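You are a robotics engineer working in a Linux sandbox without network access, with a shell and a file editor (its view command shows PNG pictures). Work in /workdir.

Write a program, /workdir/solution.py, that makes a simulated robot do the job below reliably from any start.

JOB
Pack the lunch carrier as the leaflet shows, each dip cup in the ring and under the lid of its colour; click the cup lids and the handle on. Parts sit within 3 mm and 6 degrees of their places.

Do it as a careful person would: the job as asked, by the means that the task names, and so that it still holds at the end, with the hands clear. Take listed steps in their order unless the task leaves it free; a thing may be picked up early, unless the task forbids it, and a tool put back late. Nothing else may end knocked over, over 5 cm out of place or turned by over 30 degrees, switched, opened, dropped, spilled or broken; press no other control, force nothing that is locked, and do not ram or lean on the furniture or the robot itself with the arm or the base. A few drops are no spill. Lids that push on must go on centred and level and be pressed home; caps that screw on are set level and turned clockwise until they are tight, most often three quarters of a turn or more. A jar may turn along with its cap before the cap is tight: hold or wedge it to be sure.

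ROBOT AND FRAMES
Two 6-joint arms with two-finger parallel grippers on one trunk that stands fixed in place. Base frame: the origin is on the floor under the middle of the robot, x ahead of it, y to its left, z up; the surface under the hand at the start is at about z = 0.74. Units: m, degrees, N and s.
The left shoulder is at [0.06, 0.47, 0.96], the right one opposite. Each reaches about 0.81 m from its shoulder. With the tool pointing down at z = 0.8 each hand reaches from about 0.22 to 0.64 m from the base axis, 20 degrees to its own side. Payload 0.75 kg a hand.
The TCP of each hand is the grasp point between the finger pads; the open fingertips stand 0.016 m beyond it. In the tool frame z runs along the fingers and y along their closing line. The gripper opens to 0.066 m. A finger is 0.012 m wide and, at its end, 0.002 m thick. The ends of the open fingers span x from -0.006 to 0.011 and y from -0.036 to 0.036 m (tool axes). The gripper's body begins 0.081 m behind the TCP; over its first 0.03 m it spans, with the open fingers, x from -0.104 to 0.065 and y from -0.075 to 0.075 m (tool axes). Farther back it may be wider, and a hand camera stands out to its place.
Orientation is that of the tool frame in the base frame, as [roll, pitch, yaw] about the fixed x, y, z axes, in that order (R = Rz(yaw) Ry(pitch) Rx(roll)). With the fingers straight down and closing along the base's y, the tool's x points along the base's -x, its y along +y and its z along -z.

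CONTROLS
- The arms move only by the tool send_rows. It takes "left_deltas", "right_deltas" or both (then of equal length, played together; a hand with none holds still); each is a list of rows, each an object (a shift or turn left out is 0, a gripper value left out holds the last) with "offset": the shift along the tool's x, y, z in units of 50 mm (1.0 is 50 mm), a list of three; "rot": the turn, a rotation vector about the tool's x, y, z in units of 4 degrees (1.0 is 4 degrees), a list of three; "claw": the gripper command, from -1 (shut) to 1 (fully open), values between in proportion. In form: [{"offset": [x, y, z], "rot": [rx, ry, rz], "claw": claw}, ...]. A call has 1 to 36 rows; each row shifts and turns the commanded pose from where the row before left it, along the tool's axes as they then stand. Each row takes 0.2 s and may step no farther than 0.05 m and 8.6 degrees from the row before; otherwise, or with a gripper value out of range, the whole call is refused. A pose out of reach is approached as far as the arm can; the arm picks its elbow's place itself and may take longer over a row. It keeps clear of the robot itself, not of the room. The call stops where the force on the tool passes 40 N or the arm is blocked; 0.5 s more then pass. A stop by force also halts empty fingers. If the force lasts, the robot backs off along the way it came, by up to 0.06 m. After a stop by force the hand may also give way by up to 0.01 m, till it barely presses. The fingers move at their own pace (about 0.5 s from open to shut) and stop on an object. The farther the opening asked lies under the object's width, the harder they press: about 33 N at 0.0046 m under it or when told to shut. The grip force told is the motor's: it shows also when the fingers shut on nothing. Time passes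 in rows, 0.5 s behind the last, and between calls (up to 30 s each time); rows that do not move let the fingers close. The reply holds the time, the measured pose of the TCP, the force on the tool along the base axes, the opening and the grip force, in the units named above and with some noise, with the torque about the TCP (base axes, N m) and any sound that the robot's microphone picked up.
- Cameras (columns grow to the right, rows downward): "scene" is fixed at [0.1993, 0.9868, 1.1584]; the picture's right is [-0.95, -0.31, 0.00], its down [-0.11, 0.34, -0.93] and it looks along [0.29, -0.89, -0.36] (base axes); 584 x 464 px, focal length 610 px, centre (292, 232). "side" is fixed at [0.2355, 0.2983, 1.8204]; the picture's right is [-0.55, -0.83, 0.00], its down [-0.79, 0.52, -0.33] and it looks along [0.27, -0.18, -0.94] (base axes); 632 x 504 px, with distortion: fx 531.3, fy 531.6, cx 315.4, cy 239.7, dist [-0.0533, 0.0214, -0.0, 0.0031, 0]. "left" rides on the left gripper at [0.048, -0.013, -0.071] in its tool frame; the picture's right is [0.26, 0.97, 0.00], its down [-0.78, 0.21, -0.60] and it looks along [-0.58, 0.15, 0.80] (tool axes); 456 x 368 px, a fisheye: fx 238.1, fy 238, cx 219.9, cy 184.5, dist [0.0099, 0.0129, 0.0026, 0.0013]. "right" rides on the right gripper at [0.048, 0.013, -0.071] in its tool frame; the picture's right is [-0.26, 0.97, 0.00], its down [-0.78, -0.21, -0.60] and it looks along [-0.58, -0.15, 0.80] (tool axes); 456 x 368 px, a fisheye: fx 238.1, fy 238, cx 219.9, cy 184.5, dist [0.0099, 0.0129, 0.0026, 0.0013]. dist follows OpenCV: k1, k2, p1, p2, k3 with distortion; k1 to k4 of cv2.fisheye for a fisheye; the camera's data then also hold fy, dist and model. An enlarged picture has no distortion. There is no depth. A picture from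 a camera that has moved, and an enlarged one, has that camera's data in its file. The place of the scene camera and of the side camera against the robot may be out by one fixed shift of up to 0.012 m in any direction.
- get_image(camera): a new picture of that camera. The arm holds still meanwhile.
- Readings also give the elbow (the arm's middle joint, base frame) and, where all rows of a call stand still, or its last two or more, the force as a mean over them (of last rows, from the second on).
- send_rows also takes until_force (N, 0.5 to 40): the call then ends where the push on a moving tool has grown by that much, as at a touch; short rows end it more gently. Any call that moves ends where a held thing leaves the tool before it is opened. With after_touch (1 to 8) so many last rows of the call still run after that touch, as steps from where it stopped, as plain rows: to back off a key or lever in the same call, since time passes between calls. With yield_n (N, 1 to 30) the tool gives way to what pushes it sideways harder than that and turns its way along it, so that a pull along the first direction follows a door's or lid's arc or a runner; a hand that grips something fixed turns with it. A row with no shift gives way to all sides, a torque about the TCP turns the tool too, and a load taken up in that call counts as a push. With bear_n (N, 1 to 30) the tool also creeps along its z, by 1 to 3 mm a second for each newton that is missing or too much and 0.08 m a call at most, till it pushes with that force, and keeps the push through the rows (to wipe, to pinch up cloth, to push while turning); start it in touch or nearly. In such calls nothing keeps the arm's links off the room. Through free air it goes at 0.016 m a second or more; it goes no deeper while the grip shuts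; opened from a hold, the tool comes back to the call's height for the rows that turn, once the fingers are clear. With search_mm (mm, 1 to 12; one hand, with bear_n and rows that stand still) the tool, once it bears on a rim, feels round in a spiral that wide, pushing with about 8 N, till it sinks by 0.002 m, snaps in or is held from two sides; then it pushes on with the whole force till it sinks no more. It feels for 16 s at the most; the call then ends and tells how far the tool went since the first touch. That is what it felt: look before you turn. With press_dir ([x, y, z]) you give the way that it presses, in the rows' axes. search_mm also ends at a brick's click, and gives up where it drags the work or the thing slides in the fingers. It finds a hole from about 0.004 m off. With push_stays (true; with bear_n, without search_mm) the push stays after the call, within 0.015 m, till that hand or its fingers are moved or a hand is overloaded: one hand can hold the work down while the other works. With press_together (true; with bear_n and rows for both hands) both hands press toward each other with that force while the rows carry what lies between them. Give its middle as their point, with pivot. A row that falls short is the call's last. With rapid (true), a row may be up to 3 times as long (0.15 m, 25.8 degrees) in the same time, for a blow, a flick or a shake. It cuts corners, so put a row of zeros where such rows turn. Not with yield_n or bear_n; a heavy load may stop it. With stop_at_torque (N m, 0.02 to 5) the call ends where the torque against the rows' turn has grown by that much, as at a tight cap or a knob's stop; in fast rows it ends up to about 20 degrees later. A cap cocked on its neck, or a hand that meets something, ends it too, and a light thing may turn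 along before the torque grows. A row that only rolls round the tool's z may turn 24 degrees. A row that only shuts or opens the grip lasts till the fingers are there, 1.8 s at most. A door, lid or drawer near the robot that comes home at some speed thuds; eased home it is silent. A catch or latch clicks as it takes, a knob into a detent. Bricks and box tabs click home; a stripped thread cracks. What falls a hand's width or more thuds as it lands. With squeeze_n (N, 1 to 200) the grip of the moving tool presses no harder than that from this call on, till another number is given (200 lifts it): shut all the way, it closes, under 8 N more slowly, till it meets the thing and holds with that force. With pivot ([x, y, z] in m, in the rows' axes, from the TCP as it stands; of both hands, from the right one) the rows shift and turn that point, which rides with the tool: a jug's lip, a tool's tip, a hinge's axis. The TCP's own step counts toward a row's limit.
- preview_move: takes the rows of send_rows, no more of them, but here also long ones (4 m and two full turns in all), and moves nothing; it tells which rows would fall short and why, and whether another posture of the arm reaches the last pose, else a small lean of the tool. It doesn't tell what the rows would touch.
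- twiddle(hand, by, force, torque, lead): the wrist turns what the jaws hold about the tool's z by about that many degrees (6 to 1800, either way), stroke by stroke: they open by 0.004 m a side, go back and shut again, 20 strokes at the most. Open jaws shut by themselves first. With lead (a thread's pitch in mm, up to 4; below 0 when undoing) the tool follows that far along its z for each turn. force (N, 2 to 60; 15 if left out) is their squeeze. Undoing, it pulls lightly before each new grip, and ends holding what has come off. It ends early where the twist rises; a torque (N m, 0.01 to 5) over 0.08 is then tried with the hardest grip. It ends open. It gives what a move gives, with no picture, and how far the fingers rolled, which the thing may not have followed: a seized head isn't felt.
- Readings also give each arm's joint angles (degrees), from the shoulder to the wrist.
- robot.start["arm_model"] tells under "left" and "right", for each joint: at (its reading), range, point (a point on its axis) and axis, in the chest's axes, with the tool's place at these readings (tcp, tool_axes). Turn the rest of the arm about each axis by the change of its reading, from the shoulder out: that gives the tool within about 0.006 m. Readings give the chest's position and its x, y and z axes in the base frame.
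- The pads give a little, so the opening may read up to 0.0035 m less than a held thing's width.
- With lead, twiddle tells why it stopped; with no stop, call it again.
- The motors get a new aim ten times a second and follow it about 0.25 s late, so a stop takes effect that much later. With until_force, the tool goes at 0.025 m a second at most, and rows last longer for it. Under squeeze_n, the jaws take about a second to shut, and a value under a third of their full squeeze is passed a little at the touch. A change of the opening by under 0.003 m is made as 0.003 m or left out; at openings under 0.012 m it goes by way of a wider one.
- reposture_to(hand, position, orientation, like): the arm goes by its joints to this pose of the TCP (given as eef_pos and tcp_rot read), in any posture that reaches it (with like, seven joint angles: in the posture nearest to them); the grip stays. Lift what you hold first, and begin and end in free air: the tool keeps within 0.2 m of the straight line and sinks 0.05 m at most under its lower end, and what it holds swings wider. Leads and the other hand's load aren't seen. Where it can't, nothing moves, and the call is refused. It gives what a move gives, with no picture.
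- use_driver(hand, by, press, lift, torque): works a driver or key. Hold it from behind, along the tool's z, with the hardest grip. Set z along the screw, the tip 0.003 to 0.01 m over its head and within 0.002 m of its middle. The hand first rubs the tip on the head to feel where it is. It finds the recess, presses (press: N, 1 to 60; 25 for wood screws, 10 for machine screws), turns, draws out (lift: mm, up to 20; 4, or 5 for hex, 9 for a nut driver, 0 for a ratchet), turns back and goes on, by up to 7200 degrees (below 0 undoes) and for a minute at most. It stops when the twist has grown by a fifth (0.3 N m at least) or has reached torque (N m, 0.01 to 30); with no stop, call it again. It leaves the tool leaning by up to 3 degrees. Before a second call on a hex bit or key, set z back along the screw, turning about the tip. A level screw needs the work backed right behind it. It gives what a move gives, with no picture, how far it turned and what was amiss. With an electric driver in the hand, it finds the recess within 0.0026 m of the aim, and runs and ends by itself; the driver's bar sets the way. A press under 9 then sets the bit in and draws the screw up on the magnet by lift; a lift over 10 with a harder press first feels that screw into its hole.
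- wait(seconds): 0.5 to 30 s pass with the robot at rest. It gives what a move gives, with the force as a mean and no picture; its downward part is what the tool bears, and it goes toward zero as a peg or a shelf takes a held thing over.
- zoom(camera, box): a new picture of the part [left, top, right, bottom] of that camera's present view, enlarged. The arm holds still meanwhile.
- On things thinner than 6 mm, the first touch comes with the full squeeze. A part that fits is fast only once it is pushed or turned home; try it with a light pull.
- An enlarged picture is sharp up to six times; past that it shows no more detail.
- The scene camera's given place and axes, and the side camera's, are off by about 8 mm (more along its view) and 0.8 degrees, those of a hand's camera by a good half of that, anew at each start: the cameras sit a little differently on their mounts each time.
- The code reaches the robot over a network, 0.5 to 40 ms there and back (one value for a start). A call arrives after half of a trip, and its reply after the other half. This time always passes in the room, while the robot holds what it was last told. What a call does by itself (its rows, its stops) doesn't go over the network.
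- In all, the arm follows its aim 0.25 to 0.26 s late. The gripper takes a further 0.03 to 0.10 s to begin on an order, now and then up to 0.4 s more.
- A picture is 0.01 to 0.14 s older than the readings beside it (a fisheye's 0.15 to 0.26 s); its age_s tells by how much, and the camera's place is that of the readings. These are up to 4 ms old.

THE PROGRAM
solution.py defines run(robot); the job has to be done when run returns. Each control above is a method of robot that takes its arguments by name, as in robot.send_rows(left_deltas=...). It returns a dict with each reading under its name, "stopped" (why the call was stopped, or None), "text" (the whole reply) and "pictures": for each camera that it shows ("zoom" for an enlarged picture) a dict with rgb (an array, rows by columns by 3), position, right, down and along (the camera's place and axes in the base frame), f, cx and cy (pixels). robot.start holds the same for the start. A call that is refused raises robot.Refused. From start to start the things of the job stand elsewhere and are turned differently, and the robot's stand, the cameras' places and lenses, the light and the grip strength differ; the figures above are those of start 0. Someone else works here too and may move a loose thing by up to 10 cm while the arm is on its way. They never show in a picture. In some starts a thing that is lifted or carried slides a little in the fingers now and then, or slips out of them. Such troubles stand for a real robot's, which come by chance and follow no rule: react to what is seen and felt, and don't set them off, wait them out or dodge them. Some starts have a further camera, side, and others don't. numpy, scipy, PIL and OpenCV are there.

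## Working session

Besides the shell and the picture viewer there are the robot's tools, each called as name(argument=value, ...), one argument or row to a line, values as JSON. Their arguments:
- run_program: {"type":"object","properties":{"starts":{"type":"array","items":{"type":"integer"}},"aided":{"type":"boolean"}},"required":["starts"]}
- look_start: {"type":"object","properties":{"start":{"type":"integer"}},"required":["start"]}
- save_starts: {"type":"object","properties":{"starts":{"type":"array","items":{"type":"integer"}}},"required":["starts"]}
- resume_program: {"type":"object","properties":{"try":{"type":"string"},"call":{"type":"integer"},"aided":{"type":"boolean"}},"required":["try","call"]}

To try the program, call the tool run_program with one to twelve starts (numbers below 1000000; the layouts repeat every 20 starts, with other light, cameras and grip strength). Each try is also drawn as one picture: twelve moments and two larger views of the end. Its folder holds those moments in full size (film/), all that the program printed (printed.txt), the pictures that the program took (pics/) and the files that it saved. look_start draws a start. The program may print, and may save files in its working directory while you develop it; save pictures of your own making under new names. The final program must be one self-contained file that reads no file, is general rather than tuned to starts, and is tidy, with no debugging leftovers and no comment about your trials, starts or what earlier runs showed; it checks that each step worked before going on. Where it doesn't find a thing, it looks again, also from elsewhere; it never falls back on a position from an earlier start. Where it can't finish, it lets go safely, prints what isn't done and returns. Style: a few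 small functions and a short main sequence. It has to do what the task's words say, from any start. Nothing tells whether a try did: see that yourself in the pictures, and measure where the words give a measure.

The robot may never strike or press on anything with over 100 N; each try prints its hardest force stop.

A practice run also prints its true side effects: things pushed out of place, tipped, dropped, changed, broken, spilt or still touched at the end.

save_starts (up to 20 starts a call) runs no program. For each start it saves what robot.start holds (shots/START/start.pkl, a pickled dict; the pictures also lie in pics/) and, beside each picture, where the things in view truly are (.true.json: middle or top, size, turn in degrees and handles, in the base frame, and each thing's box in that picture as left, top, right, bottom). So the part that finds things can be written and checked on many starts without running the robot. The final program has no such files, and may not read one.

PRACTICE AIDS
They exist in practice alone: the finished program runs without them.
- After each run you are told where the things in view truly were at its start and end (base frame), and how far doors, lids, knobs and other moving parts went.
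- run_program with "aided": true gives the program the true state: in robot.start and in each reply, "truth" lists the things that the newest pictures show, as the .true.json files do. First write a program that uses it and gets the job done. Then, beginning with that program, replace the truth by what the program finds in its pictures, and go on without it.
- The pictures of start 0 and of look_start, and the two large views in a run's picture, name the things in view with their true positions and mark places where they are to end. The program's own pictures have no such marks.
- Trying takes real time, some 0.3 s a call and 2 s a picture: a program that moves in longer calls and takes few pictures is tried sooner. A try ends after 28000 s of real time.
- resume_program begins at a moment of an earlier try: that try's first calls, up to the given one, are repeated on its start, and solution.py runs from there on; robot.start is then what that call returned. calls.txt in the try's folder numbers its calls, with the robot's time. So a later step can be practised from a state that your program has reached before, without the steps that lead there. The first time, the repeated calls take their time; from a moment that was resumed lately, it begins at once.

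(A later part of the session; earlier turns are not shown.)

```bash
cd /workdir/dev; cat c_view.py
```

```text
# ---------------------------------------------------------------- pictures

# Hue, its tolerance, and the chroma of a clear patch, in the plane of log(R / G) and log(G / B).
PAINTS = {'red': (3, 15, 0.45), 'wood': (24, 20, 0.45), 'yellow': (76, 17, 0.68), 'green': (140, 40, 0.12),
          'blue': (240, 30, 0.3), 'pale': (235, 180, 0)}


class View:
    """A picture with its camera's pose, to which outlines are fitted."""

    def __init__(self, picture, pose):
        self.picture, self.pose = picture, pose
        colour = np.log(cv2.GaussianBlur(np.float32(picture['rgb']), (0, 0), 0.8) + 30)
        chroma = colour[..., 0] - colour[..., 1] + 1j * (colour[..., 1] - colour[..., 2])
        self.free = np.ones(chroma.shape, np.uint8)
        self.layers, self.paint = {'any': colour, 'dark': -1.7 * colour.max(2)}, {}
        for kind, (hue, tolerance, _) in PAINTS.items():
            turned = chroma * np.exp(-1j * np.radians(hue))
            self.layers[kind] = np.float32(2.5 * turned.real)
            self.paint[kind] = np.float32(abs(turned) * (abs(np.angle(turned, deg=True)) <= tolerance))

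    def project(self, points):
        p, local = self.picture, (np.asarray(points) - self.pose[:3, 3]) @ self.pose[:3, :3]
        scale = 1 / np.maximum(local[..., 2], 1e-3)
        if p.get('model') == 'fisheye':
            r = np.hypot(local[..., 0], local[..., 1]) + 1e-12
            angle = np.arctan2(r, local[..., 2])
            scale = angle * np.polyval([*p['dist'][::-1], 1], angle ** 2) / r
        return local[..., :2] * scale[..., None] * [p['f'], p.get('fy', p['f'])] + [p['cx'] - 0.5, p['cy'] - 0.5]

    def hide(self, points):
        """Leave out the part of the picture that these points span."""
        hull = cv2.convexHull(np.int32(np.clip(self.project(points), -9000, 9000)))
        cv2.fillConvexPoly(self.free, hull, 0)
        cv2.polylines(self.free, [hull], True, 0, 7)

    @staticmethod
    def sample(image, pixels):
        """An image at an array (rows, columns, 2) of pixels, always with an axis for channels."""
        pixels = np.float32(np.clip(pixels, -9000, 9000))
        mode = cv2.BORDER_CONSTANT if image.dtype == np.uint8 else cv2.BORDER_REPLICATE
        return cv2.remap(image, pixels, None, cv2.INTER_LINEAR, borderMode=mode).reshape(*pixels.shape[:2], -1)

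    def sees(self, points):
        return self.sample(self.free, self.project(points)[None])[0, :, 0] > 0

    def trace(self, outline, T):
        """For each kind of contrast: the outline's points, their pixels and their outward normals."""
        pieces = placed(outline, T, self.pose[:3, 3])
        for kind in dict.fromkeys(piece[3] for piece in pieces if len(piece[0])):
            points, along, out = (np.concatenate([p[i] for p in pieces if p[3] == kind]) for i in range(3))
            pixels = self.project(points)
            normals = unit(self.project(points + 1e-4 * along) - pixels)[:, ::-1] * [1, -1]
            normals *= np.sign(((self.project(points + 1e-4 * unit(out)) - pixels) * normals).sum(1))[:, None]
            yield kind, points, pixels, normals

    def patches(self, colour, z):
        """The middles of the patches of a paint, taken to lie at this height over the table."""
        grid = np.stack(np.meshgrid(np.arange(0.2, 0.8, 0.002), np.arange(-0.6, 0.8, 0.002), z), -1)[:, :, 0]
        mask = self.sample(self.free * (self.paint[colour] > PAINTS[colour][2]), self.project(grid))
        _, _, stats, middles = cv2.connectedComponentsWithStats(mask)
        return [grid[round(row), round(column)] for (column, row), area in zip(middles[1:], stats[1:, 4]) if area > 25]

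    def painted(self, points, colour, chroma=0.08):
        """The share of these points at which the picture has the hue of a paint."""
        return np.mean(self.sample(self.paint[colour] * self.free, self.project(points)[None]) > chroma)

    def across(self, point):
        """Two directions across the view at a point, and the size of a pixel there."""
        ways = np.linalg.svd([point - self.pose[:3, 3]])[2][1:]
        return ways, 1e-3 / norm(self.project(point + 1e-3 * ways) - self.project(point), axis=1).mean()

    def search(self, outline, poses, span, fineness=14, level=False):
        """Of these poses, each moved by up to span across the view or level, the one best on edges."""
        across, pixel = self.across(poses[0][:3, 3])
        blur = max(1.2, span / pixel / fineness)
        steps = np.linspace(-span, span, 2 * int(span / (1.3 * blur * pixel) + 0.5) + 1)
        moves = np.stack(np.meshgrid(steps, steps), -1).reshape(-1, 2) @ (np.eye(2, 3) if level else across)
        slopes, best = {}, (-1, poses[0])
        for T in poses:
            score, count = 0, 0
            for kind, points, _, normals in self.trace(outline, T):
                if kind not in slopes:
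                    soft = cv2.GaussianBlur(self.layers[kind], (0, 0), blur)
                    slopes[kind] = [cv2.Sobel(soft, cv2.CV_32F, *d, scale=blur / 8) for d in ((1, 0), (0, 1))]
                at = self.project(points + moves[:, None])
                gx, gy = (self.sample(g, at) for g in slopes[kind])
                slope = gx * normals[:, :1] + gy * normals[:, 1:]
                slope = (slope ** 2).sum(2) if kind == 'any' else np.minimum(slope[..., 0], 0) ** 2
                skew = ((gx * normals[:, 1:] - gy * normals[:, :1]) ** 2).sum(2)
                free = self.sample(self.free, at)[..., 0] > 0
                score = score + np.where(free, slope / (slope + 0.04 ** 2 + 6 * skew), 0.2).sum(1)
                count += len(points)
            if score.max() / count > best[0]:
                best = score.max() / count, shift(*moves[score.argmax()]) @ T
        return best[1], blur, best[0]

    def edges(self, kind, pixels, normals, reach):
        """Along each normal: where edges lie, how clear they are, and whether the point is in view."""
        steps = np.arange(-reach, reach + 1.0)
        line = pixels[:, None] + normals[:, None] * steps[:, None]
        a, b, c = (self.sample(self.layers[kind], line + k * normals[:, None, ::-1] * [1, -1]) for k in (-1.5, 0, 1.5))
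        slope = np.gradient(a + b + c, axis=1) / 3
        slope = norm(slope, axis=2) if kind == 'any' else -slope[..., 0]
        before, here, after = slope[:, :-2], slope[:, 1:-1], slope[:, 2:]
        free = self.sample(self.free, line)[..., 0] > 0
        skew = 0.8 * norm(c - a, axis=2)[:, 1:-1]
        weight = (here > np.maximum(before, 0)) * (here >= after) * here ** 2 / (here ** 2 + 0.05 ** 2 + skew ** 2)
        offset = steps[1:-1] + np.clip(0.5 * (before - after) / np.minimum(before - 2 * here + after, -1e-9), -0.5, 0.5)
        return offset, weight * free[:, 1:-1], free[:, reach]

    def fit(self, outline, T, blur, slack):
        """Draw the outline on to the nearest edges, ever more finely.

        slack: how far the pose may be out (m along the axes, degrees about them).
        Gives the pose, the share of the outline in view that lies on edges, and the covariance.
        """
        first, prior = T, 1 / np.r_[slack[:3], np.radians(slack[3:])] ** 2
        finest = max(0.7, 0.00025 / self.across(T[:3, 3])[1])
        for width in [*np.geomspace(max(2 * blur, finest), finest, 9), finest]:
            traced = list(self.trace(outline, T))
            points, pixels, normals = (np.concatenate([t[i] for t in traced]) for i in (1, 2, 3))
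            found = [self.edges(kind, px, n, int(3 * width + 3)) for kind, _, px, n in traced]
            offset, weight, seen = map(np.concatenate, zip(*found))
            G = np.stack([((self.project(points + 1e-5 * e) - pixels) * normals).sum(1) / 1e-5 for e in np.eye(3)], 1)
            J, step = np.c_[G, np.cross(points - T[:3, 3], G)], np.zeros(6)
            gone = np.r_[T[:3, 3] - first[:3, 3], np.radians(angles(T @ inv(first)))]
            for _ in range(4):
                pull = weight * np.exp(-0.5 * ((offset - (J @ step)[:, None]) / width) ** 2)
                match = pull.sum(1) / (pull.sum(1) + 0.15)
                target = (pull * offset).sum(1) / (pull.sum(1) + 1e-12)
                weighted = J.T * match / (2 * width) ** 2
                covariance = inv(weighted @ J + np.diag(prior))
                step = covariance @ (weighted @ target - prior * gone)
            T = shift(*step[:3]) @ turn_about(T[:3, 3], np.degrees(step[3:])) @ T
        return T, (match * seen).sum() / max(seen.sum(), 0.4 * len(seen)), covariance

    def locate(self, outline, poses, span, tilt=4.0):
        """Search and fit. A fit may stick at a wrong lean, so it is also tried from other leans."""
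        T, blur, _ = self.search(outline, poses, span)
        slack = 0.015, 0.015, 0.015, tilt, tilt, 5
        unleaned = self.fit(outline, T, blur + 0.5, (*slack[:3], 0.2, 0.2, 5))[0]
        best = max(self.fit(outline, T, blur + 0.5, slack), self.fit(outline, unleaned, 0.5, slack), key=lambda fit: fit[1])
        while 0.3 < best[1] < 0.73:
            leaning = [turn_about(best[0][:3, 3], tilt / 2 * turn(z=a)[:3, 0]) @ best[0] for a in range(0, 360, 45)]
            other = max((self.fit(outline, T, 1.5, slack) for T in leaning), key=lambda fit: fit[1])
            if other[1] < best[1] + 0.02:
                break
            best = other
        return best

    def refine(self, outline, T, slack):
        """Correct a pose that is nearly known, from as much of the outline as is in view."""
        return self.fit(outline, T, slack / self.across(T[:3, 3])[1] / 2, (slack, slack, slack, 0.5, 0.5, 1))
```

```bash
cd /workdir/dev; cat d_arm.py e_world.py
```

```text
# ---------------------------------------------------------------- arms

UPPER, FORE, HAND = 0.3058, 0.3, 0.2
CRUISE = 1.02
WRIST_TO_TOOL = turn(y=-90) @ DOWN


def eased(steps):
    """Shares of a way from 0 to 1, with a gentle start and end and no step over 1 / steps."""
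    share = np.linspace(0, 1, int(1.3 * steps) + 2)
    return share - 0.3 * np.sin(2 * np.pi * share) / (2 * np.pi)


def camera_pose(picture):
    T = shift(*picture['position'])
    T[:3, :3] = Rotation.from_matrix(np.transpose([picture[k] for k in ('right', 'down', 'along')])).as_matrix()
    return T


class Arm:
    """One arm. It learns how its tool truly leans and by how many degrees each joint trails its command."""

    def __init__(self, robot, side):
        self.robot, self.side = robot, side
        self.shoulder = np.array(robot.start['arm_model'][side]['point'][1]) + robot.start['chest position']
        self.clicked = False                # whether a click was heard during the present step
        self.take(robot.start)
        self.wide = View(robot.start['pictures'][side], np.eye(4))
        self.camera = self.told_camera = inv(self.read) @ camera_pose(self.wide.picture)
        self.command = None                 # the pose last commanded, when it is known
        self.offsets, self.doubt = np.zeros(7), np.diag([2, 2, 2, 1.5, 2, 0.5, 0.5]) ** 2
        self.sag, self.friction = np.array([[0, 1.25, -0.6, 0, 0.35, 0], [0.15, 0.95, 0.5, 0.15, 0.25, 0.2]])
        self.finger_fit = 0.7
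        self.load = self.held = None        # the name of the part in the fingers; its pose in the tool frame

    def take(self, reply):
        self.read = shift(*reply[self.side + '_eef_pos'])
        self.read[:3, :3] = Rotation.from_euler('xyz', reply[self.side + '_tcp_rot'], degrees=True).as_matrix()
        self.gap, self.force = reply[self.side + '_finger_gap'], np.array(reply[self.side + '_wrist_force'])
        self.reply, self.mount = reply, None
        self.clicked |= any(word in reply['text'] for word in ('snap', 'click'))

    def wrist(self, T):
        return T[:3, 3] - HAND * T[:3, 2] - self.shoulder

    def joints(self, T):
        """The joint angles for a pose, in degrees: waist, shoulder, elbow and the wrist's three."""
        w = self.wrist(T)
        d = np.clip(norm(w), 0.05, UPPER + FORE - 1e-6)
        lift = np.degrees(np.arcsin(w[2] / norm(w)) + np.arccos((UPPER ** 2 + d ** 2 - FORE ** 2) / (2 * UPPER * d)))
        bend = np.degrees(np.arccos((d ** 2 - UPPER ** 2 - FORE ** 2) / (2 * UPPER * FORE)))
        M = inv(turn(z=heading(w)) @ turn(y=bend - lift)) @ T @ inv(WRIST_TO_TOOL)
        pitch = np.degrees(np.arccos(np.clip(M[0, 0], -1, 1)))
        return np.array([heading(w), lift, bend, heading((-M[2, 0], M[1, 0])), pitch, heading((M[0, 2], M[0, 1]))])

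    def forward(self, q):
        return (shift(*self.shoulder) @ turn(z=q[0]) @ turn(y=-q[1]) @ shift(UPPER) @ turn(y=q[2]) @ shift(FORE)
                @ turn(x=q[3]) @ turn(y=q[4]) @ shift(HAND) @ turn(x=q[5]) @ WRIST_TO_TOOL)

    def reaches(self, T, stretch=0.594):
        T = self.as_read(T)
        q = self.joints(T)
        return 0.2 < norm(self.wrist(T)) < stretch and q[1] > 12 and abs(q[3]) < 150 and 15 < q[4] < 122 and abs(q[5]) < 165

    def drawn_in(self, T, stretch):
        """The pose, moved towards the shoulder as far as needed to keep it within this stretch."""
        w = self.wrist(T)
        excess = max(0, norm(w[:2]) - np.sqrt(stretch ** 2 - w[2] ** 2))
        return shift(*-excess * unit(w[:2])) @ T

    def error_axes(self, T):
        """The axes about which the offsets of the joints and of the camera's mount turn the tool."""
        q = self.joints(T)
        forearm = turn(z=q[0]) @ turn(y=q[2] - q[1])
        return np.c_[UP, forearm[:3, 1], forearm[:3, 0], (forearm @ turn(x=q[3]))[:3, 1], T[:3, 2], T[:3, :2]]

    def as_read(self, T):
        return turn_about(T[:3, 3], -self.error_axes(T) @ self.offsets) @ T

    @property
    def pose(self):
        """Where the tool is thought to be."""
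        return turn_about(self.read[:3, 3], self.error_axes(self.read) @ self.offsets) @ self.read

    def learn(self, T, covariance, square=False):
        """Improve the offsets from a thing seen at T that stands upright, or also square to the robot.

        Gives the pose of the thing, corrected.
        """
        axes, n = self.error_axes(self.read), 3 if square else 2
        misses = (lean(T) - heading(T[:, 0]) * UP)[:n]
        noise = np.degrees(1) ** 2 * covariance[3:3 + n, 3:3 + n] + 0.3 ** 2 * np.eye(n)
        self.doubt = self.doubt + 0.15 ** 2 * np.eye(7)
        gain = self.doubt @ axes[:n].T @ inv(axes[:n] @ self.doubt @ axes[:n].T + noise)
        self.offsets = self.offsets + gain @ misses
        self.doubt = self.doubt - gain @ axes[:n] @ self.doubt
        return turn_about(self.read[:3, 3], axes @ gain @ misses) @ T

    def anchor(self):
        """Command the arm outright to stay where it is, so that the steps which follow start from a known pose."""
        self.command = self.forward(self.joints(self.read) + self.sag)
        with suppress(self.robot.Refused):
            self.take(self.robot.reposture_to(
                hand=self.side, position=self.command[:3, 3].tolist(), like=self.reply[self.side + '_joint angles'],
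                orientation=Rotation.from_matrix(self.command[:3, :3]).as_euler('xyz', degrees=True).tolist()))

    def play(self, rows, **options):
        """Send rows, and tell whether they ran to their end. If not, the commanded pose is no longer known."""
        self.take(self.robot.send_rows(**{self.side + '_deltas': rows}, **options))
        if self.reply['stopped'] or 'out of reach' in self.reply['text']:
            self.command = None
            return False
        return True

    def send(self, poses):
        """Command a series of poses, with more between them where a step is too long for one row."""
        rows = []
        for T in poses:
            step, self.command = inv(self.command) @ T, T
            count = int(max(norm(step[:3, 3]) / 0.048, norm(angles(step)) / 8.4)) + 1
            for k in range(count):
                offset = step[:3, 3] @ turn(*angles(step) * k / count)[:3, :3]
                rows.append({'offset': (offset / count / 0.05).tolist(), 'rot': (angles(step) / count / 4).tolist()})
        for first in range(0, len(rows), 36):
            if not self.play(rows[first:first + 36]):
                raise Failed(f"the {self.side} arm stopped: {self.reply['stopped'] or 'out of reach'}")

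    def straight(self, goal, spin, stride):
        """The joint angles along the straight way to a pose, turning about the vertical by spin."""
        start = self.read
        way, rest = goal[:3, 3] - start[:3, 3], angles(inv(turn(z=spin) @ start) @ goal)
        poses = [shift(*s * way) @ turn_about(start[:3, 3], s * spin * UP) @ start @ turn(*s * rest)
                 for s in eased(max(norm(way) / stride, (abs(spin) + norm(rest)) / 7))]
        return np.array([self.joints(self.drawn_in(T, 0.597)) for T in poses])

    def path(self, goal, stride):
        """The joint angles on the way to a pose: straight if the wrist can follow, or else joint by joint."""
        spin = wrap(2 * heading(Rotation.from_matrix((goal @ inv(self.read))[:3, :3]).as_quat()[:1:-1]))
        ways = [self.straight(goal, s, stride) for s in (spin, spin - np.copysign(360, spin))]
        first, change = ways[0][0], ways[0][-1] - ways[0][0]
        ways = [q for q in ways if q[:, 4].max() < 124 and abs(q[:, [3, 5]]).max() < 175 and abs(np.diff(q, axis=0)).max() < 20]
        return min(ways, key=len, default=first + np.outer(eased(abs(change).max() / 4), change))

    def move(self, T, stride=0.04, adapt=True):
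        """Go straight to a pose, each joint commanded as far beyond it as it will trail.

        adapt: take what is missing at the end as sag; not for moves that may end on something.
        """
        if self.command is None:
            self.anchor()
        path = self.path(self.as_read(T), stride)
        poses, side = [], np.zeros(6)
        for q, change in zip(path[1:], np.diff(path, axis=0)):
            side = np.where(abs(change) > 0.04, np.sign(change), side)
            poses.append(self.forward(q + self.sag + side * self.friction))
        self.send(poses + [poses[-1]])
        miss = adapt * np.clip(wrap(path[-1] - self.joints(self.read)), -0.8, 0.8)
        self.sag, self.friction = self.sag + 0.4 * miss, np.maximum(0.05, self.friction + 0.2 * side * miss)

    def above(self, T):
        """A pose over this one, at a height that clears everything."""
        return self.drawn_in(shift(z=max(0, CRUISE - T[2, 3])) @ T, 0.575)

    def travel(self, T):
        """Go up, across and down to a pose."""
        for end in self.pose, T:
            if end[2, 3] < CRUISE - 0.02:
                self.move(self.above(end))
        self.move(T)

    def park(self):
        T = shift(0.3, np.copysign(0.38, self.shoulder[1]), 1.05) @ DOWN
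        if norm(self.read[:3, 3] - T[:3, 3]) > 0.02:
            self.travel(T)

    def stir(self, angle):
        """Circle twice from the wrist, so that a part which bears on a rim slips into place."""
        wrist = self.wrist(self.command) + self.shoulder
        self.send([turn_about(wrist, turn(z=36 * k)[:3, 0] * angle * min(1, k / 4, (28 - k) / 4)) @ self.command
                   for k in range(1, 29)])

    def grip(self, gap, **options):
        """Set the fingers. A stop by force halts them, so they are then set once more."""
        rows = [{'claw': float(min(1, 2 * gap / OPEN - 1))}]
        if not self.play(rows, **options):
            self.play(rows, **options)

    def look(self, points=None, margin=0.0):
        """A picture by the hand's camera: the whole one, or enlarged about these points."""
        if points is None:
            picture = self.robot.get_image(camera=self.side)['pictures'][self.side]
        else:
            local = apply(inv(self.pose @ self.camera), points)
            pixels, size = self.wide.project(local), self.wide.free.shape[::-1]
            border = margin * self.wide.picture['f'] / norm(local, axis=1).mean()
            low = np.clip(pixels.min(0) - border, 0, np.subtract(size, 60))
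            high = np.clip(pixels.max(0) + border, low + 60, size)
            picture = self.robot.zoom(camera=self.side, box=[int(k) for k in (*low, *high)])['pictures']['zoom']
        if self.mount is None:
            self.mount = inv(self.read) @ camera_pose(picture)
        self.read = camera_pose(picture) @ inv(self.mount)          # the arm creeps between its readings
        view = View(picture, self.pose @ self.camera)
        self.hide_fingers(view)
        return view

    def hide_fingers(self, view):
        for s in -1, 1:
            edges = np.concatenate([finger_edges(self.gap, s, back) for back in (0.02, 0.04, 0.07)]).reshape(-1, 3)
            view.hide(apply(self.pose, np.r_[edges, [[-0.03, s * (self.gap / 2 + 0.035), -0.05]]]))

    def find_fingers(self):
        """Correct the camera's place on the hand by where it sees the open fingers."""
        view = self.look(apply(self.pose, [[0.02, -0.06, -0.014], [-0.03, 0.06, -0.014], [0.025, 0, 0.016]]))
        view.pose, view.free[:] = self.told_camera, 1
        towards = unit(TIP - self.told_camera[:3, 3])
        guesses = [shift(*d * towards) for d in np.arange(-0.016, 0.017, 0.002)]
        T, blur, _ = view.search(fingers_outline, guesses, 0.012)
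        T, quality, _ = view.fit(fingers_outline, T, blur, (0.01, 0.01, 0.01, 0.3, 0.3, 0.3))
        if quality > self.finger_fit:
            self.finger_fit, self.camera = quality, inv(T) @ self.told_camera


# ---------------------------------------------------------------- the parts

def pinch(point, yaw=0, tilt=0):
    """The tool with its fingertips at a point, leaning towards its camera's side by tilt."""
    return shift(*point) @ turn(z=yaw) @ turn(y=-tilt) @ DOWN @ shift(*-TIP)


@dataclass
class Part:
    outline: callable
    radius: float = 0.0
    colour: str = None
    paint: tuple = (0, 0)           # radius and height of a circle on which the colour shows
    key: callable = None            # a round piece of the outline, for a quick search
    grasps: list = None             # poses of the tool in the part's frame
    width: float = 0.0              # between the fingers
    squeeze: float = 200
    symmetry: int = 15              # a turn by so many degrees leaves it the same
    distance: float = 0.15          # of the camera, for a close look
    top: callable = None            # what shows of it in its place, if not all
    least: float = 0.62             # share of its outline that has to lie on edges at a close look


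COLOURS = 'red', 'yellow', 'green'
LYING = shift(z=0.0095) @ turn(x=90) @ shift(z=-BAR)            # the handle on its side
TILTS = 0, 12, 24, 36
POST_GRASPS = [pinch((POST, 0, 0.128), side + a, tilt) for side in (90, -90) for a in (0, -15, 15, -30, 30) for tilt in TILTS]
RIM_GRASPS = [turn(z=a) @ pinch((0, 0.063, 0.033), side, tilt)
              for a in (0, -20, 20, -40, 40) for side in (0, 180) for tilt in TILTS]
BAR_GRASPS = [turn_about(BAR * UP, (roll, 0, 0)) @ pinch((0, 0, 0.046), side, tilt)
              for roll in range(-90, 91, 15) for side in (0, 180) for tilt in (0, -15, 15)]
PARTS = {
    'frame': Part(frame_outline, 0.07, None, (0, 0.06), disc_outline, POST_GRASPS, 0.006, 200, 180, 0.27),
    'lid': Part(lid_outline, 0.064, 'blue', (0.045, 0.01), None, [pinch(0.02 * UP, 0, tilt) for tilt in (*TILTS, 45)],
                0.024, distance=0.2),
    'handle': Part(handle_outline, 0.085, 'wood', (0.003, BAR), None, BAR_GRASPS, 0.018, 200, 180, 0.22, least=0.48),
}
for c in 'blue', 'red', 'yellow':
    PARTS[c + ' tin'] = Part(partial(tin_outline, c), 0.07, c, (0.0636, 0.025), rim_outline, RIM_GRASPS, 0.003, 200, 180, 0.23)
for c in COLOURS:
    PARTS[c + ' cup'] = Part(partial(cup_outline, c), 0.017, c, (0.0168, 0.018), None,
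                             [pinch(0.014 * UP, 0, tilt) for tilt in TILTS[1:]], 0.0337, 10, top=partial(cup_top_outline, c))
    PARTS[c + ' cap'] = Part(partial(cap_outline, c), 0.02, c, (0.01, 0.0105), None,
                             [pinch(0.002 * UP, 0, tilt) for tilt in TILTS], 0.039, 20, least=0.47)
LOOSE = list(PARTS)
PARTS.update({side + ' tray': Part(tray_outline) for side in ('left', 'right')})
PARTS.update({c + ' ring': Part(partial(ring_outline, c), 0.021, c, (0.0193, RING)) for c in COLOURS})


def outline_points(outline, T, eye=UP * 9):
    return np.concatenate([piece[0] for piece in placed(outline, T, eye)])


def turned(name, T):
    """The poses that a part at T may equally be said to have."""
    return [T @ turn(z=a) for a in range(0, 360, PARTS[name].symmetry)]


def stood(T):
    """The pose made upright, about a point a little above its foot."""
    return turn_about(apply(T, 0.025 * UP), lean(T)) @ T


def askew(name, T):
    """Whether a tin or the frame rests on something with one side, as on a tray's rim."""
    return PARTS[name].key is not None and norm(lean(T)) > 4


# ---------------------------------------------------------------- finding the parts

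LOOKOUTS = {'left': [(0.34, 0.26), (0.46, 0.3), (0.56, 0.36), (0.36, 0.08), (0.34, 0.52), (0.48, 0.56), (0.48, 0.16)],
            'right': [(0.34, -0.1), (0.46, -0.15), (0.55, -0.25), (0.32, -0.3), (0.44, -0.36), (0.28, 0.02)]}


def guesses(view, name, floor):
    """The poses at which a part may rest at this height in a wide picture, the likeliest first."""
    part, found = PARTS[name], []
    if part.colour and not part.key:
        rests, yaws = ([np.eye(4), LYING, turn(z=180) @ LYING], range(0, 180, 6)) if name == 'handle' else ([np.eye(4)], [0])
        for rest in rests:
            for x, y, _ in view.patches(part.colour, floor + apply(rest, part.paint[1] * UP)[2]):
                poses = [shift(x, y, floor) @ turn(z=a) @ rest for a in yaws]
                found.append(view.search(part.outline, poses, 0.008 if name == 'handle' else 0.016, level=True))
    else:
        spots = np.array([(x, y, floor) for x in np.arange(0.28, 0.7, 0.1) for y in np.arange(-0.4, 0.7, 0.1)])
        for spot in spots[view.sees(spots)]:
            T, _, score = view.search(part.key or part.outline, [shift(*spot)], 0.06, 25 if part.key else 10, True)
            if score > 0.3:
                poses = [T @ turn(z=a) for a in (range(0, 180, 5) if part.key else range(-8, 9, 2))]
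                found.append(view.search(part.outline, poses, 0.003 if part.key else 0.02, 4, True))
    distinct = []
    for T, _, score in sorted(found, key=lambda f: -f[2]):
        if score > 0.3 and all(norm(T[:2, 3] - other[:2, 3]) > 0.02 for other in distinct):
            distinct.append(T)
    return distinct


def has_colour(view, name, T):
    part = PARTS[name]
    if not part.colour:
        return True
    points = apply(T, circle(*part.paint, 60)[0])
    return view.painted(points[np.argsort(norm(points - view.pose[:3, 3], axis=1))[:12]], part.colour) > 0.55


def examine(arm, name, T, span, identify=False):
    """Look closely at a resting part expected within span of T. Gives its pose, or None."""
    part = PARTS[name]
    view = arm.look(outline_points(part.outline, T), span + 0.004)
    seen, quality, covariance = view.locate(part.outline, [T], span)
    shown = view.sees(outline_points(part.outline, seen, view.pose[:3, 3])).mean()
    if quality < part.least or shown < 0.6 or abs(seen[2, 3] - T[2, 3]) > 0.015:
        return None
    if identify and not has_colour(view, name, seen):
        return None
    if name == 'handle' or askew(name, seen):
        return seen
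    return stood(arm.learn(seen, covariance, 'tray' in name) if part.key or 'tray' in name else seen)


class Bench:
    """The two arms; where the parts were last seen, where they were taken from, and how they sit in the frame."""

    def __init__(self, robot):
        self.left, self.right = self.arms = Arm(robot, 'left'), Arm(robot, 'right')
        self.places, self.homes, self.stack = {}, {}, {}

    def other(self, arm):
        return self.right if arm is self.left else self.left

    @property
    def clicked(self):
        return self.left.clicked or self.right.clicked

    def restack(self, F):
        """Note a new pose of the frame, and with it of all that is packed."""
        self.places.update({name: F @ T for name, T in self.stack.items()})

    def taken(self, T):
        """Whether a known part already stands at this place."""
        return any(norm(T[:2, 3] - place[:2, 3]) < 0.8 * PARTS[name].radius
                   for name, place in self.places.items() if name != 'handle')

    def scan(self, arm, names):
        """Look for these parts from where the arm is."""
        if arm.finger_fit < 0.8:
            arm.find_fingers()
        wide = arm.look()
        if len(self.stack) > 1 and 'frame' in self.places:
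            wide.hide(np.concatenate([outline_points(PARTS[name].outline, self.places[name]) for name in self.stack]))
        for name in names:
            wide.pose = arm.pose @ arm.camera
            floor = TABLE + self.stack[name][2, 3] if name in self.stack else TRAY if PARTS[name].colour else TABLE
            likely = lambda T: (T[1, 3] > 0.1) == name.startswith('left') if 'tray' in name else not self.taken(T)
            for T in [*filter(likely, guesses(wide, name, floor))][:3]:
                seen = examine(arm, name, T, 0.006, identify=True)
                if seen is not None:
                    ray, rise = seen[:3, 3] - wide.pose[:3, 3], 0 if askew(name, seen) else (T - seen)[2, 3]
                    self.places[name] = shift(*ray * rise / ray[2]) @ seen      # brought to rest along the line of sight
                    break

    def find(self, arm, names):
        """Look for these parts from one place after another, till all are found."""
        self.other(arm).park()
        arm.grip(OPEN)
        for x, y in LOOKOUTS[arm.side]:
            missing = [name for name in names if name not in self.places]
            if missing or arm.finger_fit < 0.8:
                arm.travel(shift(x, y, 1.05) @ DOWN)
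                self.scan(arm, missing)

    def survey(self):
        """Find all the parts; each arm begins with its tray, which tells it how its camera leans."""
        left = ['frame', 'blue tin', 'red tin', 'red cap'] + [c + ' cup' for c in COLOURS]
        for arm, names in (self.left, left), (self.right, [name for name in LOOSE if name not in left]):
            self.find(arm, [arm.side + ' tray'])
            self.find(arm, names)

    def locate(self, name):
        for arm in self.arms[::-1] if name in self.homes and self.homes[name][1, 3] < 0 else self.arms:
            if name not in self.places:
                self.find(arm, [name])
        if name not in self.places:
            raise Failed(f'the {name} was not found')
        return self.places[name]

    def find_carrier(self):
        """Look for the carrier anew, by the topmost of its large parts."""
        top = [name for name in self.stack if name == 'frame' or name in SEATS][-1]
        old = {name: self.places.pop(name) for name in self.stack}
        try:
            T = min(turned(top, self.locate(top)), key=lambda T: norm(angles(T @ inv(old[top]))))
        finally:
            self.places.update(old)
        self.restack(T @ inv(self.stack[top]))
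```

```bash
cd /workdir/dev; cat f_plan.py g_steps.py
```

```text
# ---------------------------------------------------------------- planning

HAND_POINTS = np.array([[0, -0.075, -0.081], [0, 0.075, -0.081], [0, -0.075, -0.11], [0, 0.075, -0.11], [0, 0, -0.1],
                        [0.065, 0, -0.071], [-0.104, 0, -0.11], [-0.104, 0, -0.15], [-0.05, 0, -0.13],
                        *(circle(0.045, z, 8)[0][k] for z in (-0.15, -0.2, -0.25) for k in range(8))])


def clearance(T, gap, points):
    """How far these points, the table and the robot's base lie outside a hand at T, whose body is taken a little larger."""
    x, y, z = apply(inv(T), points).T
    back, y = TIP[2] - z, abs(y)
    fingers = [y - gap / 2 - 0.002 - np.minimum(0.44 * back, 0.03), x - 0.0083 - 0.2 * back, -0.0015 - 0.35 * back - x, -back]
    rail = [y - 0.083, abs(x) - 0.04, 0.087 - back]
    cameras = [y - 0.043, x - 0.073, -0.112 - x, 0.08 - back]
    outside = np.min([np.max(box + [back - top], 0) for box, top in ((fingers, 0.1), (rail, 0.3), (cameras, 0.18))])
    x, _, z = apply(T, HAND_POINTS).T
    return min(outside, z.min() - TABLE - 0.008, np.maximum(x - 0.18, z - 0.92).min())


def strain(arm, T, lift, gap, obstacles, least=0.002):
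    """How awkward it is for an arm to be at a pose, back off from it and rise by lift; infinite if it cannot."""
    scrapes = T[2, 3] < TABLE + 0.04 and abs(T[2, 1]) > 0.15
    if scrapes or not all(map(arm.reaches, (T, shift(z=lift) @ T, arm.above(T)))):
        return np.inf
    room = min(clearance(T, gap, obstacles), clearance(T @ shift(z=-0.05), OPEN, obstacles))
    twist, slant = abs(arm.joints(T)[[3, 5]]).max(), np.degrees(np.arccos(np.clip(-T[2, 2], -1, 1)))
    stretch = norm(arm.wrist(shift(z=lift) @ T))
    cost = 100 * stretch + 1000 * max(0, stretch - 0.57) + 0.1 * max(0, twist - 100) + 0.5 * slant + 2000 * max(0, 0.012 - room)
    return cost if room > least else np.inf


def layout(bench):
    """The trays' middles, the middle of the gap between them, and the x of the table's near edge."""
    trays = np.array([bench.locate(side + ' tray')[:3, 3] for side in ('left', 'right')])
    return trays, trays.mean(0), trays[:, 0].mean() - 0.215


def obstacles(bench, *ignored):
    """Points on the parts as they stand, and on the leaflet behind the trays."""
    gap = layout(bench)[1]
    points = [[gap + (0.2 + 0.42 * z, y, z) for y in np.arange(-0.2, 0.21, 0.02) for z in np.arange(0, 0.27, 0.02)]]
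    for name, T in bench.places.items():
        if name not in ignored:
            points += [outline_points(PARTS[name].outline, T), T[None, :3, 3][:int(PARTS[name].radius > 0)]]
    return np.concatenate(points)


def plan(bench, name, goals, lift, *ignored):
    """The least awkward way to bring a part to one of these poses: (arm, name, its pose, grasp, goal), or None."""
    part, points, ways = PARTS[name], obstacles(bench, name, *ignored), []
    starts = turned(name, bench.locate(name))
    for arm, grasp in product(bench.arms, part.grasps):
        put = [strain(arm, goal @ grasp, lift, part.width + 0.007, points) for goal in goals]
        if min(put) < np.inf:
            take = [strain(arm, T @ grasp, 0.04, part.width + 0.016, points, -0.004) for T in starts]
            lever = abs(np.cross(grasp[:3, 1], apply(grasp, TIP))[2])       # by which its weight twists it in the fingers
            ways.append((min(put) + min(take) + 600 * lever, arm, name, starts[np.argmin(take)], grasp, goals[np.argmin(put)]))
    cost, *way = min(ways, key=lambda w: w[0], default=[np.inf])
    return way if cost < np.inf else None


def relay_spots(bench, name):
    """Free places at which both arms can take a part, the easiest first."""
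    part, points = PARTS[name], obstacles(bench, name)
    near = lambda spots: np.maximum(*(reach(arm, spots) for arm in bench.arms))
    spots = free_spots(bench, name, 0.04, near)[:450:3]
    costs = [sum(min(strain(arm, T @ grasp, 0.04, part.width + 0.016, points)
                     for T in turned(name, spot) for grasp in part.grasps) for arm in bench.arms) for spot in spots]
    return [spots[k] for k in np.argsort(costs)[:8] if costs[k] < np.inf]


def free_spots(bench, name, room, cost):
    """Level places for a part with so much room around it, the cheapest first."""
    trays, gap, edge = layout(bench)
    grid = np.array([(x, y) for x in np.arange(0.28, gap[0] + 0.15, 0.01) for y in gap[1] + np.arange(-0.4, 0.41, 0.01)])
    grid = grid[grid[:, 0] > edge + PARTS[name].radius + 0.015]
    space = cKDTree(obstacles(bench, name)[:, :2]).query(grid)[0] - PARTS[name].radius
    on_tray = (abs(grid[:, None] - trays[:, :2]) < (0.17, 0.155)).all(2).any(1)
    costs = cost(grid) + 10 * np.maximum(0, room - space)
    return [shift(*grid[k], TRAY if on_tray[k] else TABLE) for k in np.argsort(costs) if space[k] > 0.4 * room]


def reach(arm, spots):
    return norm(spots - arm.shoulder[:2], axis=1)


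def lookout(eye, target, avoided):
    """A pose from which a hand sees a target between its fingers, clear of these points."""
    ray, options = unit([-0.018, 0, -0.016] - eye.camera[:3, 3]), []
    for swing, tilt, distance in product((0, -15, 15, -30, 30), (0, -10, 10, 20), (0.27, 0.3, 0.34)):
        T = (shift(*target) @ turn(z=swing - np.copysign(90, eye.shoulder[1])) @ turn(y=-tilt) @ DOWN
             @ shift(*-(eye.camera[:3, 3] + distance * ray)))
        if eye.reaches(T):
            crowding = 2000 * max(0, 0.04 - clearance(T, OPEN, avoided))
            options.append((0.5 * abs(swing) + abs(tilt) + 300 * distance + crowding, T))
    if not options:
        raise Failed('the carrier cannot be watched')
    return min(options, key=lambda o: o[0])[1]


# ---------------------------------------------------------------- handling

def hover_over(arm, name, T, tool):
    """Bring the camera to a good view of a part, with the tool turned like this."""
    part, tool = PARTS[name], tool.copy()
    ahead = arm.camera[:3, 3] + part.distance * np.array([-0.28, 0, 0.96])
    tool[:3, 3] = apply(T, part.paint[1] * UP) - tool[:3, :3] @ (ahead * [1, 0, 1])
    arm.travel(arm.drawn_in(tool, 0.58))


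def holds(arm, name):
    """Shut the fingers, and tell whether they stop on this part."""
    part = PARTS[name]
    arm.grip(0, squeeze_n=part.squeeze)
    return part.width - min(0.005, 0.6 * part.width) < arm.gap < part.width + 0.004


def pick_up(bench, arm, name, T, grasp):
    part = PARTS[name]
    bench.other(arm).park()
    arm.grip(OPEN)
    hover_over(arm, name, T, T @ grasp)
    if 'frame' not in bench.stack or norm((T - bench.places['frame'])[:2, 3]) > 0.07:
        bench.homes[name] = T
    del bench.places[name]
    T = examine(arm, name, T, 0.02)
    if T is None:
        raise Failed(f'the {name} is not where it was')
    room = clearance(T @ grasp, part.width + 0.016, obstacles(bench))
    if room < -0.007 or not arm.reaches(shift(z=0.03) @ T @ grasp, 0.597):
        bench.places[name] = T
        raise Failed(f'the {name} has to be taken in another way')
    arm.move(T @ grasp @ shift(z=-0.05))
    arm.grip(part.width + np.clip(0.008 + room, 0.009, 0.016))
    T, quality, _ = arm.look(outline_points(part.outline, T), 0.006).refine(part.outline, T, 0.002)
    if quality < 0.45:
        raise Failed(f'the {name} has moved')
    arm.move(T @ grasp @ shift(z=-0.04 if name == 'frame' else -0.025), 0.012)
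    arm.move(T @ grasp, 0.01, adapt=False)
    if not holds(arm, name):
        raise Failed(f'the fingers missed the {name}')
    arm.load, arm.held = name, inv(arm.pose) @ T
    arm.move(shift(z=0.04) @ arm.pose, 0.012)


def let_go(arm):
    arm.grip(arm.gap + 0.009)
    arm.load = None
    arm.move(arm.pose @ shift(z=-0.05), 0.015)


def set_down(bench, arm, goal):
    """Stand the held part at a place. It may have slid or hang askew, and then comes to stand where its foot is."""
    name, tool = arm.load, goal @ inv(arm.held)
    arm.travel(shift(z=0.045) @ tool)
    with suppress(Failed):
        aside = (goal - track(arm, arm, 0.015))[:2, 3]
        tool = shift(*aside, apply(goal @ inv(arm.held) - tool, TIP)[2]) @ tool
    arm.move(shift(z=0.018) @ tool, 0.012)
    arm.move(shift(z=-0.002) @ tool, 0.008, adapt=False)
    let_go(arm)
    seen = examine(arm, name, goal, 0.025)
    if seen is not None:
        bench.places[name] = seen


def fetch(bench, name, goals, lift, *ignored):
    """Pick a part up so that it can be brought to one of its goals; the other arm passes it on if need be."""
    way = plan(bench, name, goals, lift, *ignored)
    for spot in () if way else relay_spots(bench, name):
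        passing = plan(bench, name, turned(name, spot), 0.035)
        if passing:
            pick_up(bench, *passing[:-1])
            set_down(bench, passing[0], passing[-1])
            way = plan(bench, name, goals, lift, *ignored)
            break
    if not way:
        raise Failed(f'no arm can bring the {name} to its place')
    pick_up(bench, *way[:-1])
    return way[0], way[-1]


def carry(bench, name, spots):
    set_down(bench, *fetch(bench, name, [T for spot in spots for T in turned(name, spot)], 0.035))


def track(arm, eye, span=None, outline=None):
    """Measure by this or the other arm's camera where the held part is; it may have tipped in the fingers."""
    outline, T = outline or PARTS[arm.load].outline, arm.pose @ arm.held
    span = span or (0.002 if eye is arm else 0.005)
    view = eye.look(outline_points(outline, T), span + 0.006)
    arm.hide_fingers(view)
    T, quality, _ = view.locate(outline, [T], span) if span > 0.003 else view.refine(outline, T, 0.001)
    if quality < 0.55:
        tipped = [arm.pose @ turn_about(TIP, a) @ arm.held for a in product(range(-10, 11, 5), range(-10, 11, 5), (-5, 0, 5))]
        other, better, _ = view.locate(outline, tipped, max(span, 0.008))
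        if better > max(quality + 0.05, 0.5):
            T, quality = other, better
    if quality < 0.75 * PARTS[arm.load].least:
        raise Failed(f'the {arm.load} is not seen in the hand')
    arm.held = inv(arm.pose) @ T
    return T


def see_past(arm, eye, outline, poses, span, tilt):
    """Measure a thing past the part that an arm holds over it."""
    view = eye.look(outline_points(outline, poses[0]), span + 0.004)
    arm.hide_fingers(view)
    view.hide(outline_points(PARTS[arm.load].outline, arm.pose @ arm.held, view.pose[:3, 3]))
    T, quality, covariance = view.locate(outline, poses, span, tilt) if span > 0.003 else view.refine(outline, poses[0], span)
    if quality < 0.4:
        raise Lost(f'the place for the {arm.load} is not seen')
    return T, covariance


def descend(arm, eye, goal, height, adapt=False):
    """Lower the held part to so high over its goal. Gives the miss, as a camera sees it."""
    arm.move(shift(z=height) @ goal @ inv(arm.held), 0.01, adapt)
    return inv(shift(z=height) @ goal) @ track(arm, eye)


def steer(arm, eye, goal, height, within):
    """Descend till the part is in line. The joints go true only one way, so each try starts from above."""
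    for attempt in range(6):
        if attempt:
            arm.move(shift(z=0.014) @ arm.pose, 0.012, adapt=False)
        miss = descend(arm, eye, goal, height, adapt=True)
        if norm(miss[:2, 3]) < within and norm(angles(miss)) < 1.5:
            break


def proud(name, miss):
    """How far the highest side of a part stands over its place."""
    return miss[2, 3] + PARTS[name].radius * norm(miss[:2, 2])


def settle(arm, eye, goal, within):
    """Ease the held part into its seat, and let go of it."""
    tool = goal @ inv(arm.held)
    for height in 0.003, 0, -0.002:
        arm.move(shift(z=height) @ tool, 0.006, adapt=False)
        arm.stir(1.0)
        if arm.clicked or proud(arm.load, inv(goal) @ track(arm, eye, outline=PARTS[arm.load].top)) < within:
            return let_go(arm)
    raise Failed(f'the {arm.load} does not slip into place')


def confirm(bench, eye, name, goal, within):
    """Check that a part which has been let go sits at its goal, and count it as packed."""
    outline = PARTS[name].top or PARTS[name].outline
    T, quality, _ = eye.look(outline_points(outline, goal), 0.008).locate(outline, [goal], 0.004, 3)
    if quality < 0.75 * PARTS[name].least:
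        bench.places[name] = goal
        raise Failed(f'the {name} is not seen at its place')
    bench.places[name], miss = T, inv(goal) @ T
    if norm(miss[:2, 3]) > 0.008 or proud(name, miss) > within:
        raise Failed(f'the {name} does not sit well')
    bench.stack[name] = inv(bench.places['frame']) @ goal


def press(arm, touch):
    """Push down with the shut fingertips, from a pose in which they just touch, till it clicks."""
    arm.grip(0, squeeze_n=200)
    arm.move(shift(z=0.02) @ touch)
    arm.move(shift(z=0.008) @ touch, 0.012)
    with suppress(Failed):
        arm.move(touch, 0.01, adapt=False)
        for _ in range(10):
            if not arm.clicked:
                arm.send([shift(z=-0.006) @ arm.command])
    arm.move(shift(z=0.02) @ touch, 0.01)


def click_on(bench, name, tips):
    """Look closely at a part and press it home. One that does not click has to be put on anew."""
    T = bench.places[name]
    arm, tip = min(product(bench.arms, tips), key=lambda way: 1000 * norm(way[0].wrist(T @ way[1])) + abs(way[0].joints(T @ way[1])[5]))
    bench.other(arm).park()
    arm.grip(OPEN)
    hover_over(arm, name, T, T @ tip)
    T = examine(arm, name, T, 0.008)
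    if T is None:
        raise Lost(f'the {name} is not where it was put')
    press(arm, stood(T) @ tip)
    if not arm.clicked:
        del bench.stack[name]
        raise Failed(f'the {name} was not heard to click')


def recover(bench):
    """Free the hands after a failure: put back what is still held, and withdraw."""
    for arm in sorted(bench.arms, key=lambda arm: arm.load is not None):
        if arm.load and holds(arm, arm.load):
            arm.move(shift(z=max(0, CRUISE - arm.pose[2, 3])) @ arm.pose, 0.012, adapt=False)
            homes, points = turned(arm.load, bench.homes[arm.load]), obstacles(bench)
            set_down(bench, arm, min(homes, key=lambda T: strain(arm, T @ inv(arm.held), 0.04, arm.gap, points, -1)))
        elif arm.load or arm.pose[2, 3] < CRUISE - 0.02:
            let_go(arm)
        arm.park()
        arm.anchor()


# ---------------------------------------------------------------- the steps of the leaflet

def place_frame(bench, name):
    """Pass the cups and their lids to the left arm, and stand the frame where both arms can work on it."""
    left, right, gap = bench.left, bench.right, layout(bench)[1]
    for small in [f'{c} {kind}' for kind in ('cup', 'cap') for c in COLOURS]:
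        if bench.locate(small)[1, 3] < gap[1] + 0.11:
            cost = lambda spots: abs(reach(left, spots) - 0.42) + 5 * np.maximum(0, gap[1] + 0.19 - spots[:, 1])
            carry(bench, small, free_spots(bench, small, 0.04, cost)[:1])
    cost = lambda spots: 4 * np.maximum(0, reach(left, spots) - 0.53) + reach(right, spots)
    goals = [T for T in free_spots(bench, name, 0.03, cost) if T[2, 3] == TABLE]
    for _ in range(3):
        miss = inv(goals[0]) @ bench.locate(name)
        if norm(miss[:2, 3]) < 0.02 and abs(wrap(heading(miss[:, 0]), 180)) < 12 and not askew(name, miss):
            bench.stack[name] = np.eye(4)
            return
        carry(bench, name, goals[:1])
    raise Failed('the frame does not come to stand between the arms')


def watch(bench, arm, goal):
    """Have the other hand's camera measure the frame and the part held over it. Gives the goal as it sees it."""
    eye, F = bench.other(arm), bench.places['frame']
    hand = np.concatenate([apply(T, HAND_POINTS) for T in (arm.pose, goal @ inv(arm.held))])
    eye.grip(OPEN)
    eye.travel(lookout(eye, apply(F, 0.15 * UP), hand))
    track(arm, eye, 0.025)
    outline = partial(stack_outline, [name for name in bench.stack if name in SEATS])
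    bench.restack(stood(eye.learn(*see_past(arm, eye, outline, [F @ turn(z=a) for a in (0, -3, 3, -6, 6)], 0.025, 4))))
    track(arm, eye, 0.012)
    return bench.places['frame'] @ inv(F) @ goal


def lower_on(bench, name):
    """Lower a tin, the lid or the handle on to the carrier while the other hand's camera watches."""
    mouth = {'lid': 0.008, 'handle': POST_TOP - SEATS['handle']}.get(name, POST_TOP - EAR - SEATS[name])
    arm, goal = fetch(bench, name, turned(name, bench.places['frame'] @ shift(z=SEATS[name])), mouth + 0.045)
    arm.travel(shift(z=mouth + 0.045) @ goal @ inv(arm.held))
    eye, goal = bench.other(arm), watch(bench, arm, goal)
    descend(arm, eye, goal, mouth + 0.025, adapt=True)
    steer(arm, eye, goal, mouth + 0.006, 0.001 if name == 'handle' else 0.0016)
    for height in np.arange(mouth - 0.008, 0.005, -0.035):
        if proud(name, descend(arm, eye, goal, height)) > 0.012:
            raise Failed(f'the {name} is caught on its way down')
    settle(arm, eye, goal, 0.005)
    confirm(bench, eye, name, goal, 0.006 if name == 'handle' else 0.003)
    eye.park()


def find_rings(bench):
    """Look into the yellow tin for the rings that are not yet known."""
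    arm, tin = bench.left, bench.places['yellow tin']
    bench.right.park()
    arm.grip(OPEN)
    hover_over(arm, 'yellow tin', tin, turn(z=heading(tin[:3, 3] - arm.shoulder)) @ DOWN)
    tin = examine(arm, 'yellow tin', tin, 0.02)
    if tin is None:
        raise Lost('the yellow tin is not where it was')
    bench.restack(tin @ inv(bench.stack['yellow tin']))
    view = arm.look(outline_points(rim_outline, tin))
    poses = [tin @ turn(z=a) @ shift(RING_CIRCLE, 0, TIN_FLOOR) for a in range(0, 360, 2)]
    for name in [c + ' ring' for c in COLOURS if c + ' ring' not in bench.stack]:
        ring = PARTS[name]
        T = max(poses, key=lambda T: view.painted(apply(T, circle(*ring.paint, 40)[0]), ring.colour, PAINTS[ring.colour][2]))
        seen, quality, _ = view.refine(ring.outline, T, 0.002)
        if quality < 0.5 or not has_colour(view, name, seen):
            raise Failed(f'the {name} was not found')
        bench.places[name], bench.stack[name] = T, inv(bench.places['frame']) @ T


def filled_ring_outline(colour, eye):
    return only(ring_outline(colour, eye), clear_of(eye, 0.017, 0, 0.027)) + cup_top_outline(colour, eye)


def centre_on(bench, name, wide, fine, seat):
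    """Set a cup into its ring, or a lid on its cup, by the hand's own camera. Gives the arm and the place.

    wide, fine: outlines of what lies below, to find it and to measure it.
    """
    colour = PARTS[name].colour
    if colour + ' ring' not in bench.stack:
        find_rings(bench)
    goals = [bench.places[colour + ' ring'] @ shift(z=seat) @ turn(z=a) for a in (0, -12, 12, -24, 24)]
    arm, goal = fetch(bench, name, goals, 0.07, colour + ' ring', colour + ' cup')
    arm.travel(shift(z=0.07) @ goal @ inv(arm.held))
    track(arm, arm, 0.008)
    for outline, span, height, within in (wide, 0.012, 0.028 + seat, 0.01), (fine, 0.002, 0.01, 0.0012):
        below = partial(placed, partial(outline, colour), shift(z=-seat))
        goal[:3, 3] = see_past(arm, arm, below, [goal], span, 0.5)[0][:3, 3]
        steer(arm, arm, goal, height, within)
    settle(arm, arm, goal, 0.004)
    return arm, goal


def seat_cup(bench, name):
    arm, goal = centre_on(bench, name, ring_outline, ring_outline, 0)
    confirm(bench, arm, name, goal, 0.006)


def cap_cup(bench, name):
    if name not in bench.stack and not bench.clicked:
        arm, goal = centre_on(bench, name, filled_ring_outline, cup_top_outline, CAP_SEAT)
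        confirm(bench, arm, name, goal, 0.006)
        press(arm, bench.places[name] @ pinch(0.0105 * UP))
    if not bench.clicked:
        click_on(bench, name, [pinch(0.0105 * UP, yaw) for yaw in range(0, 360, 30)])


def fit_handle(bench, name):
    if name not in bench.stack and not bench.clicked:
        lower_on(bench, name)
    if not bench.clicked:
        click_on(bench, name, [pinch((BAR + 0.009) * UP, yaw) for yaw in (90, -90)])


STEPS = {'frame': place_frame, 'blue tin': lower_on, 'red tin': lower_on, 'yellow tin': lower_on,
         **{c + ' cup': seat_cup for c in COLOURS}, **{c + ' cap': cap_cup for c in COLOURS},
         'lid': lower_on, 'handle': fit_handle}


def attempt(bench, step, *arguments):
    """Do a step; after a failure, clear up and try it again. Tells whether it was done."""
    trouble = None
    bench.left.clicked = bench.right.clicked = False
    for _ in range(8):
        try:
            if trouble:
                recover(bench)
            if isinstance(trouble, Lost):
                bench.find_carrier()
            step(bench, *arguments)
            return True
        except (Failed, bench.left.robot.Refused, LookupError, ValueError) as failure:
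            trouble = failure
            print(f'Trouble: {failure}.')
    return False


def run(robot):
    bench, todo = Bench(robot), list(STEPS)
    attempt(bench, Bench.survey)
    while todo and attempt(bench, STEPS[todo[0]], todo[0]):
        del todo[0]
    attempt(bench, recover)
    print('Not done: ' + ', '.join(todo) if todo else 'The carrier is packed.')
```

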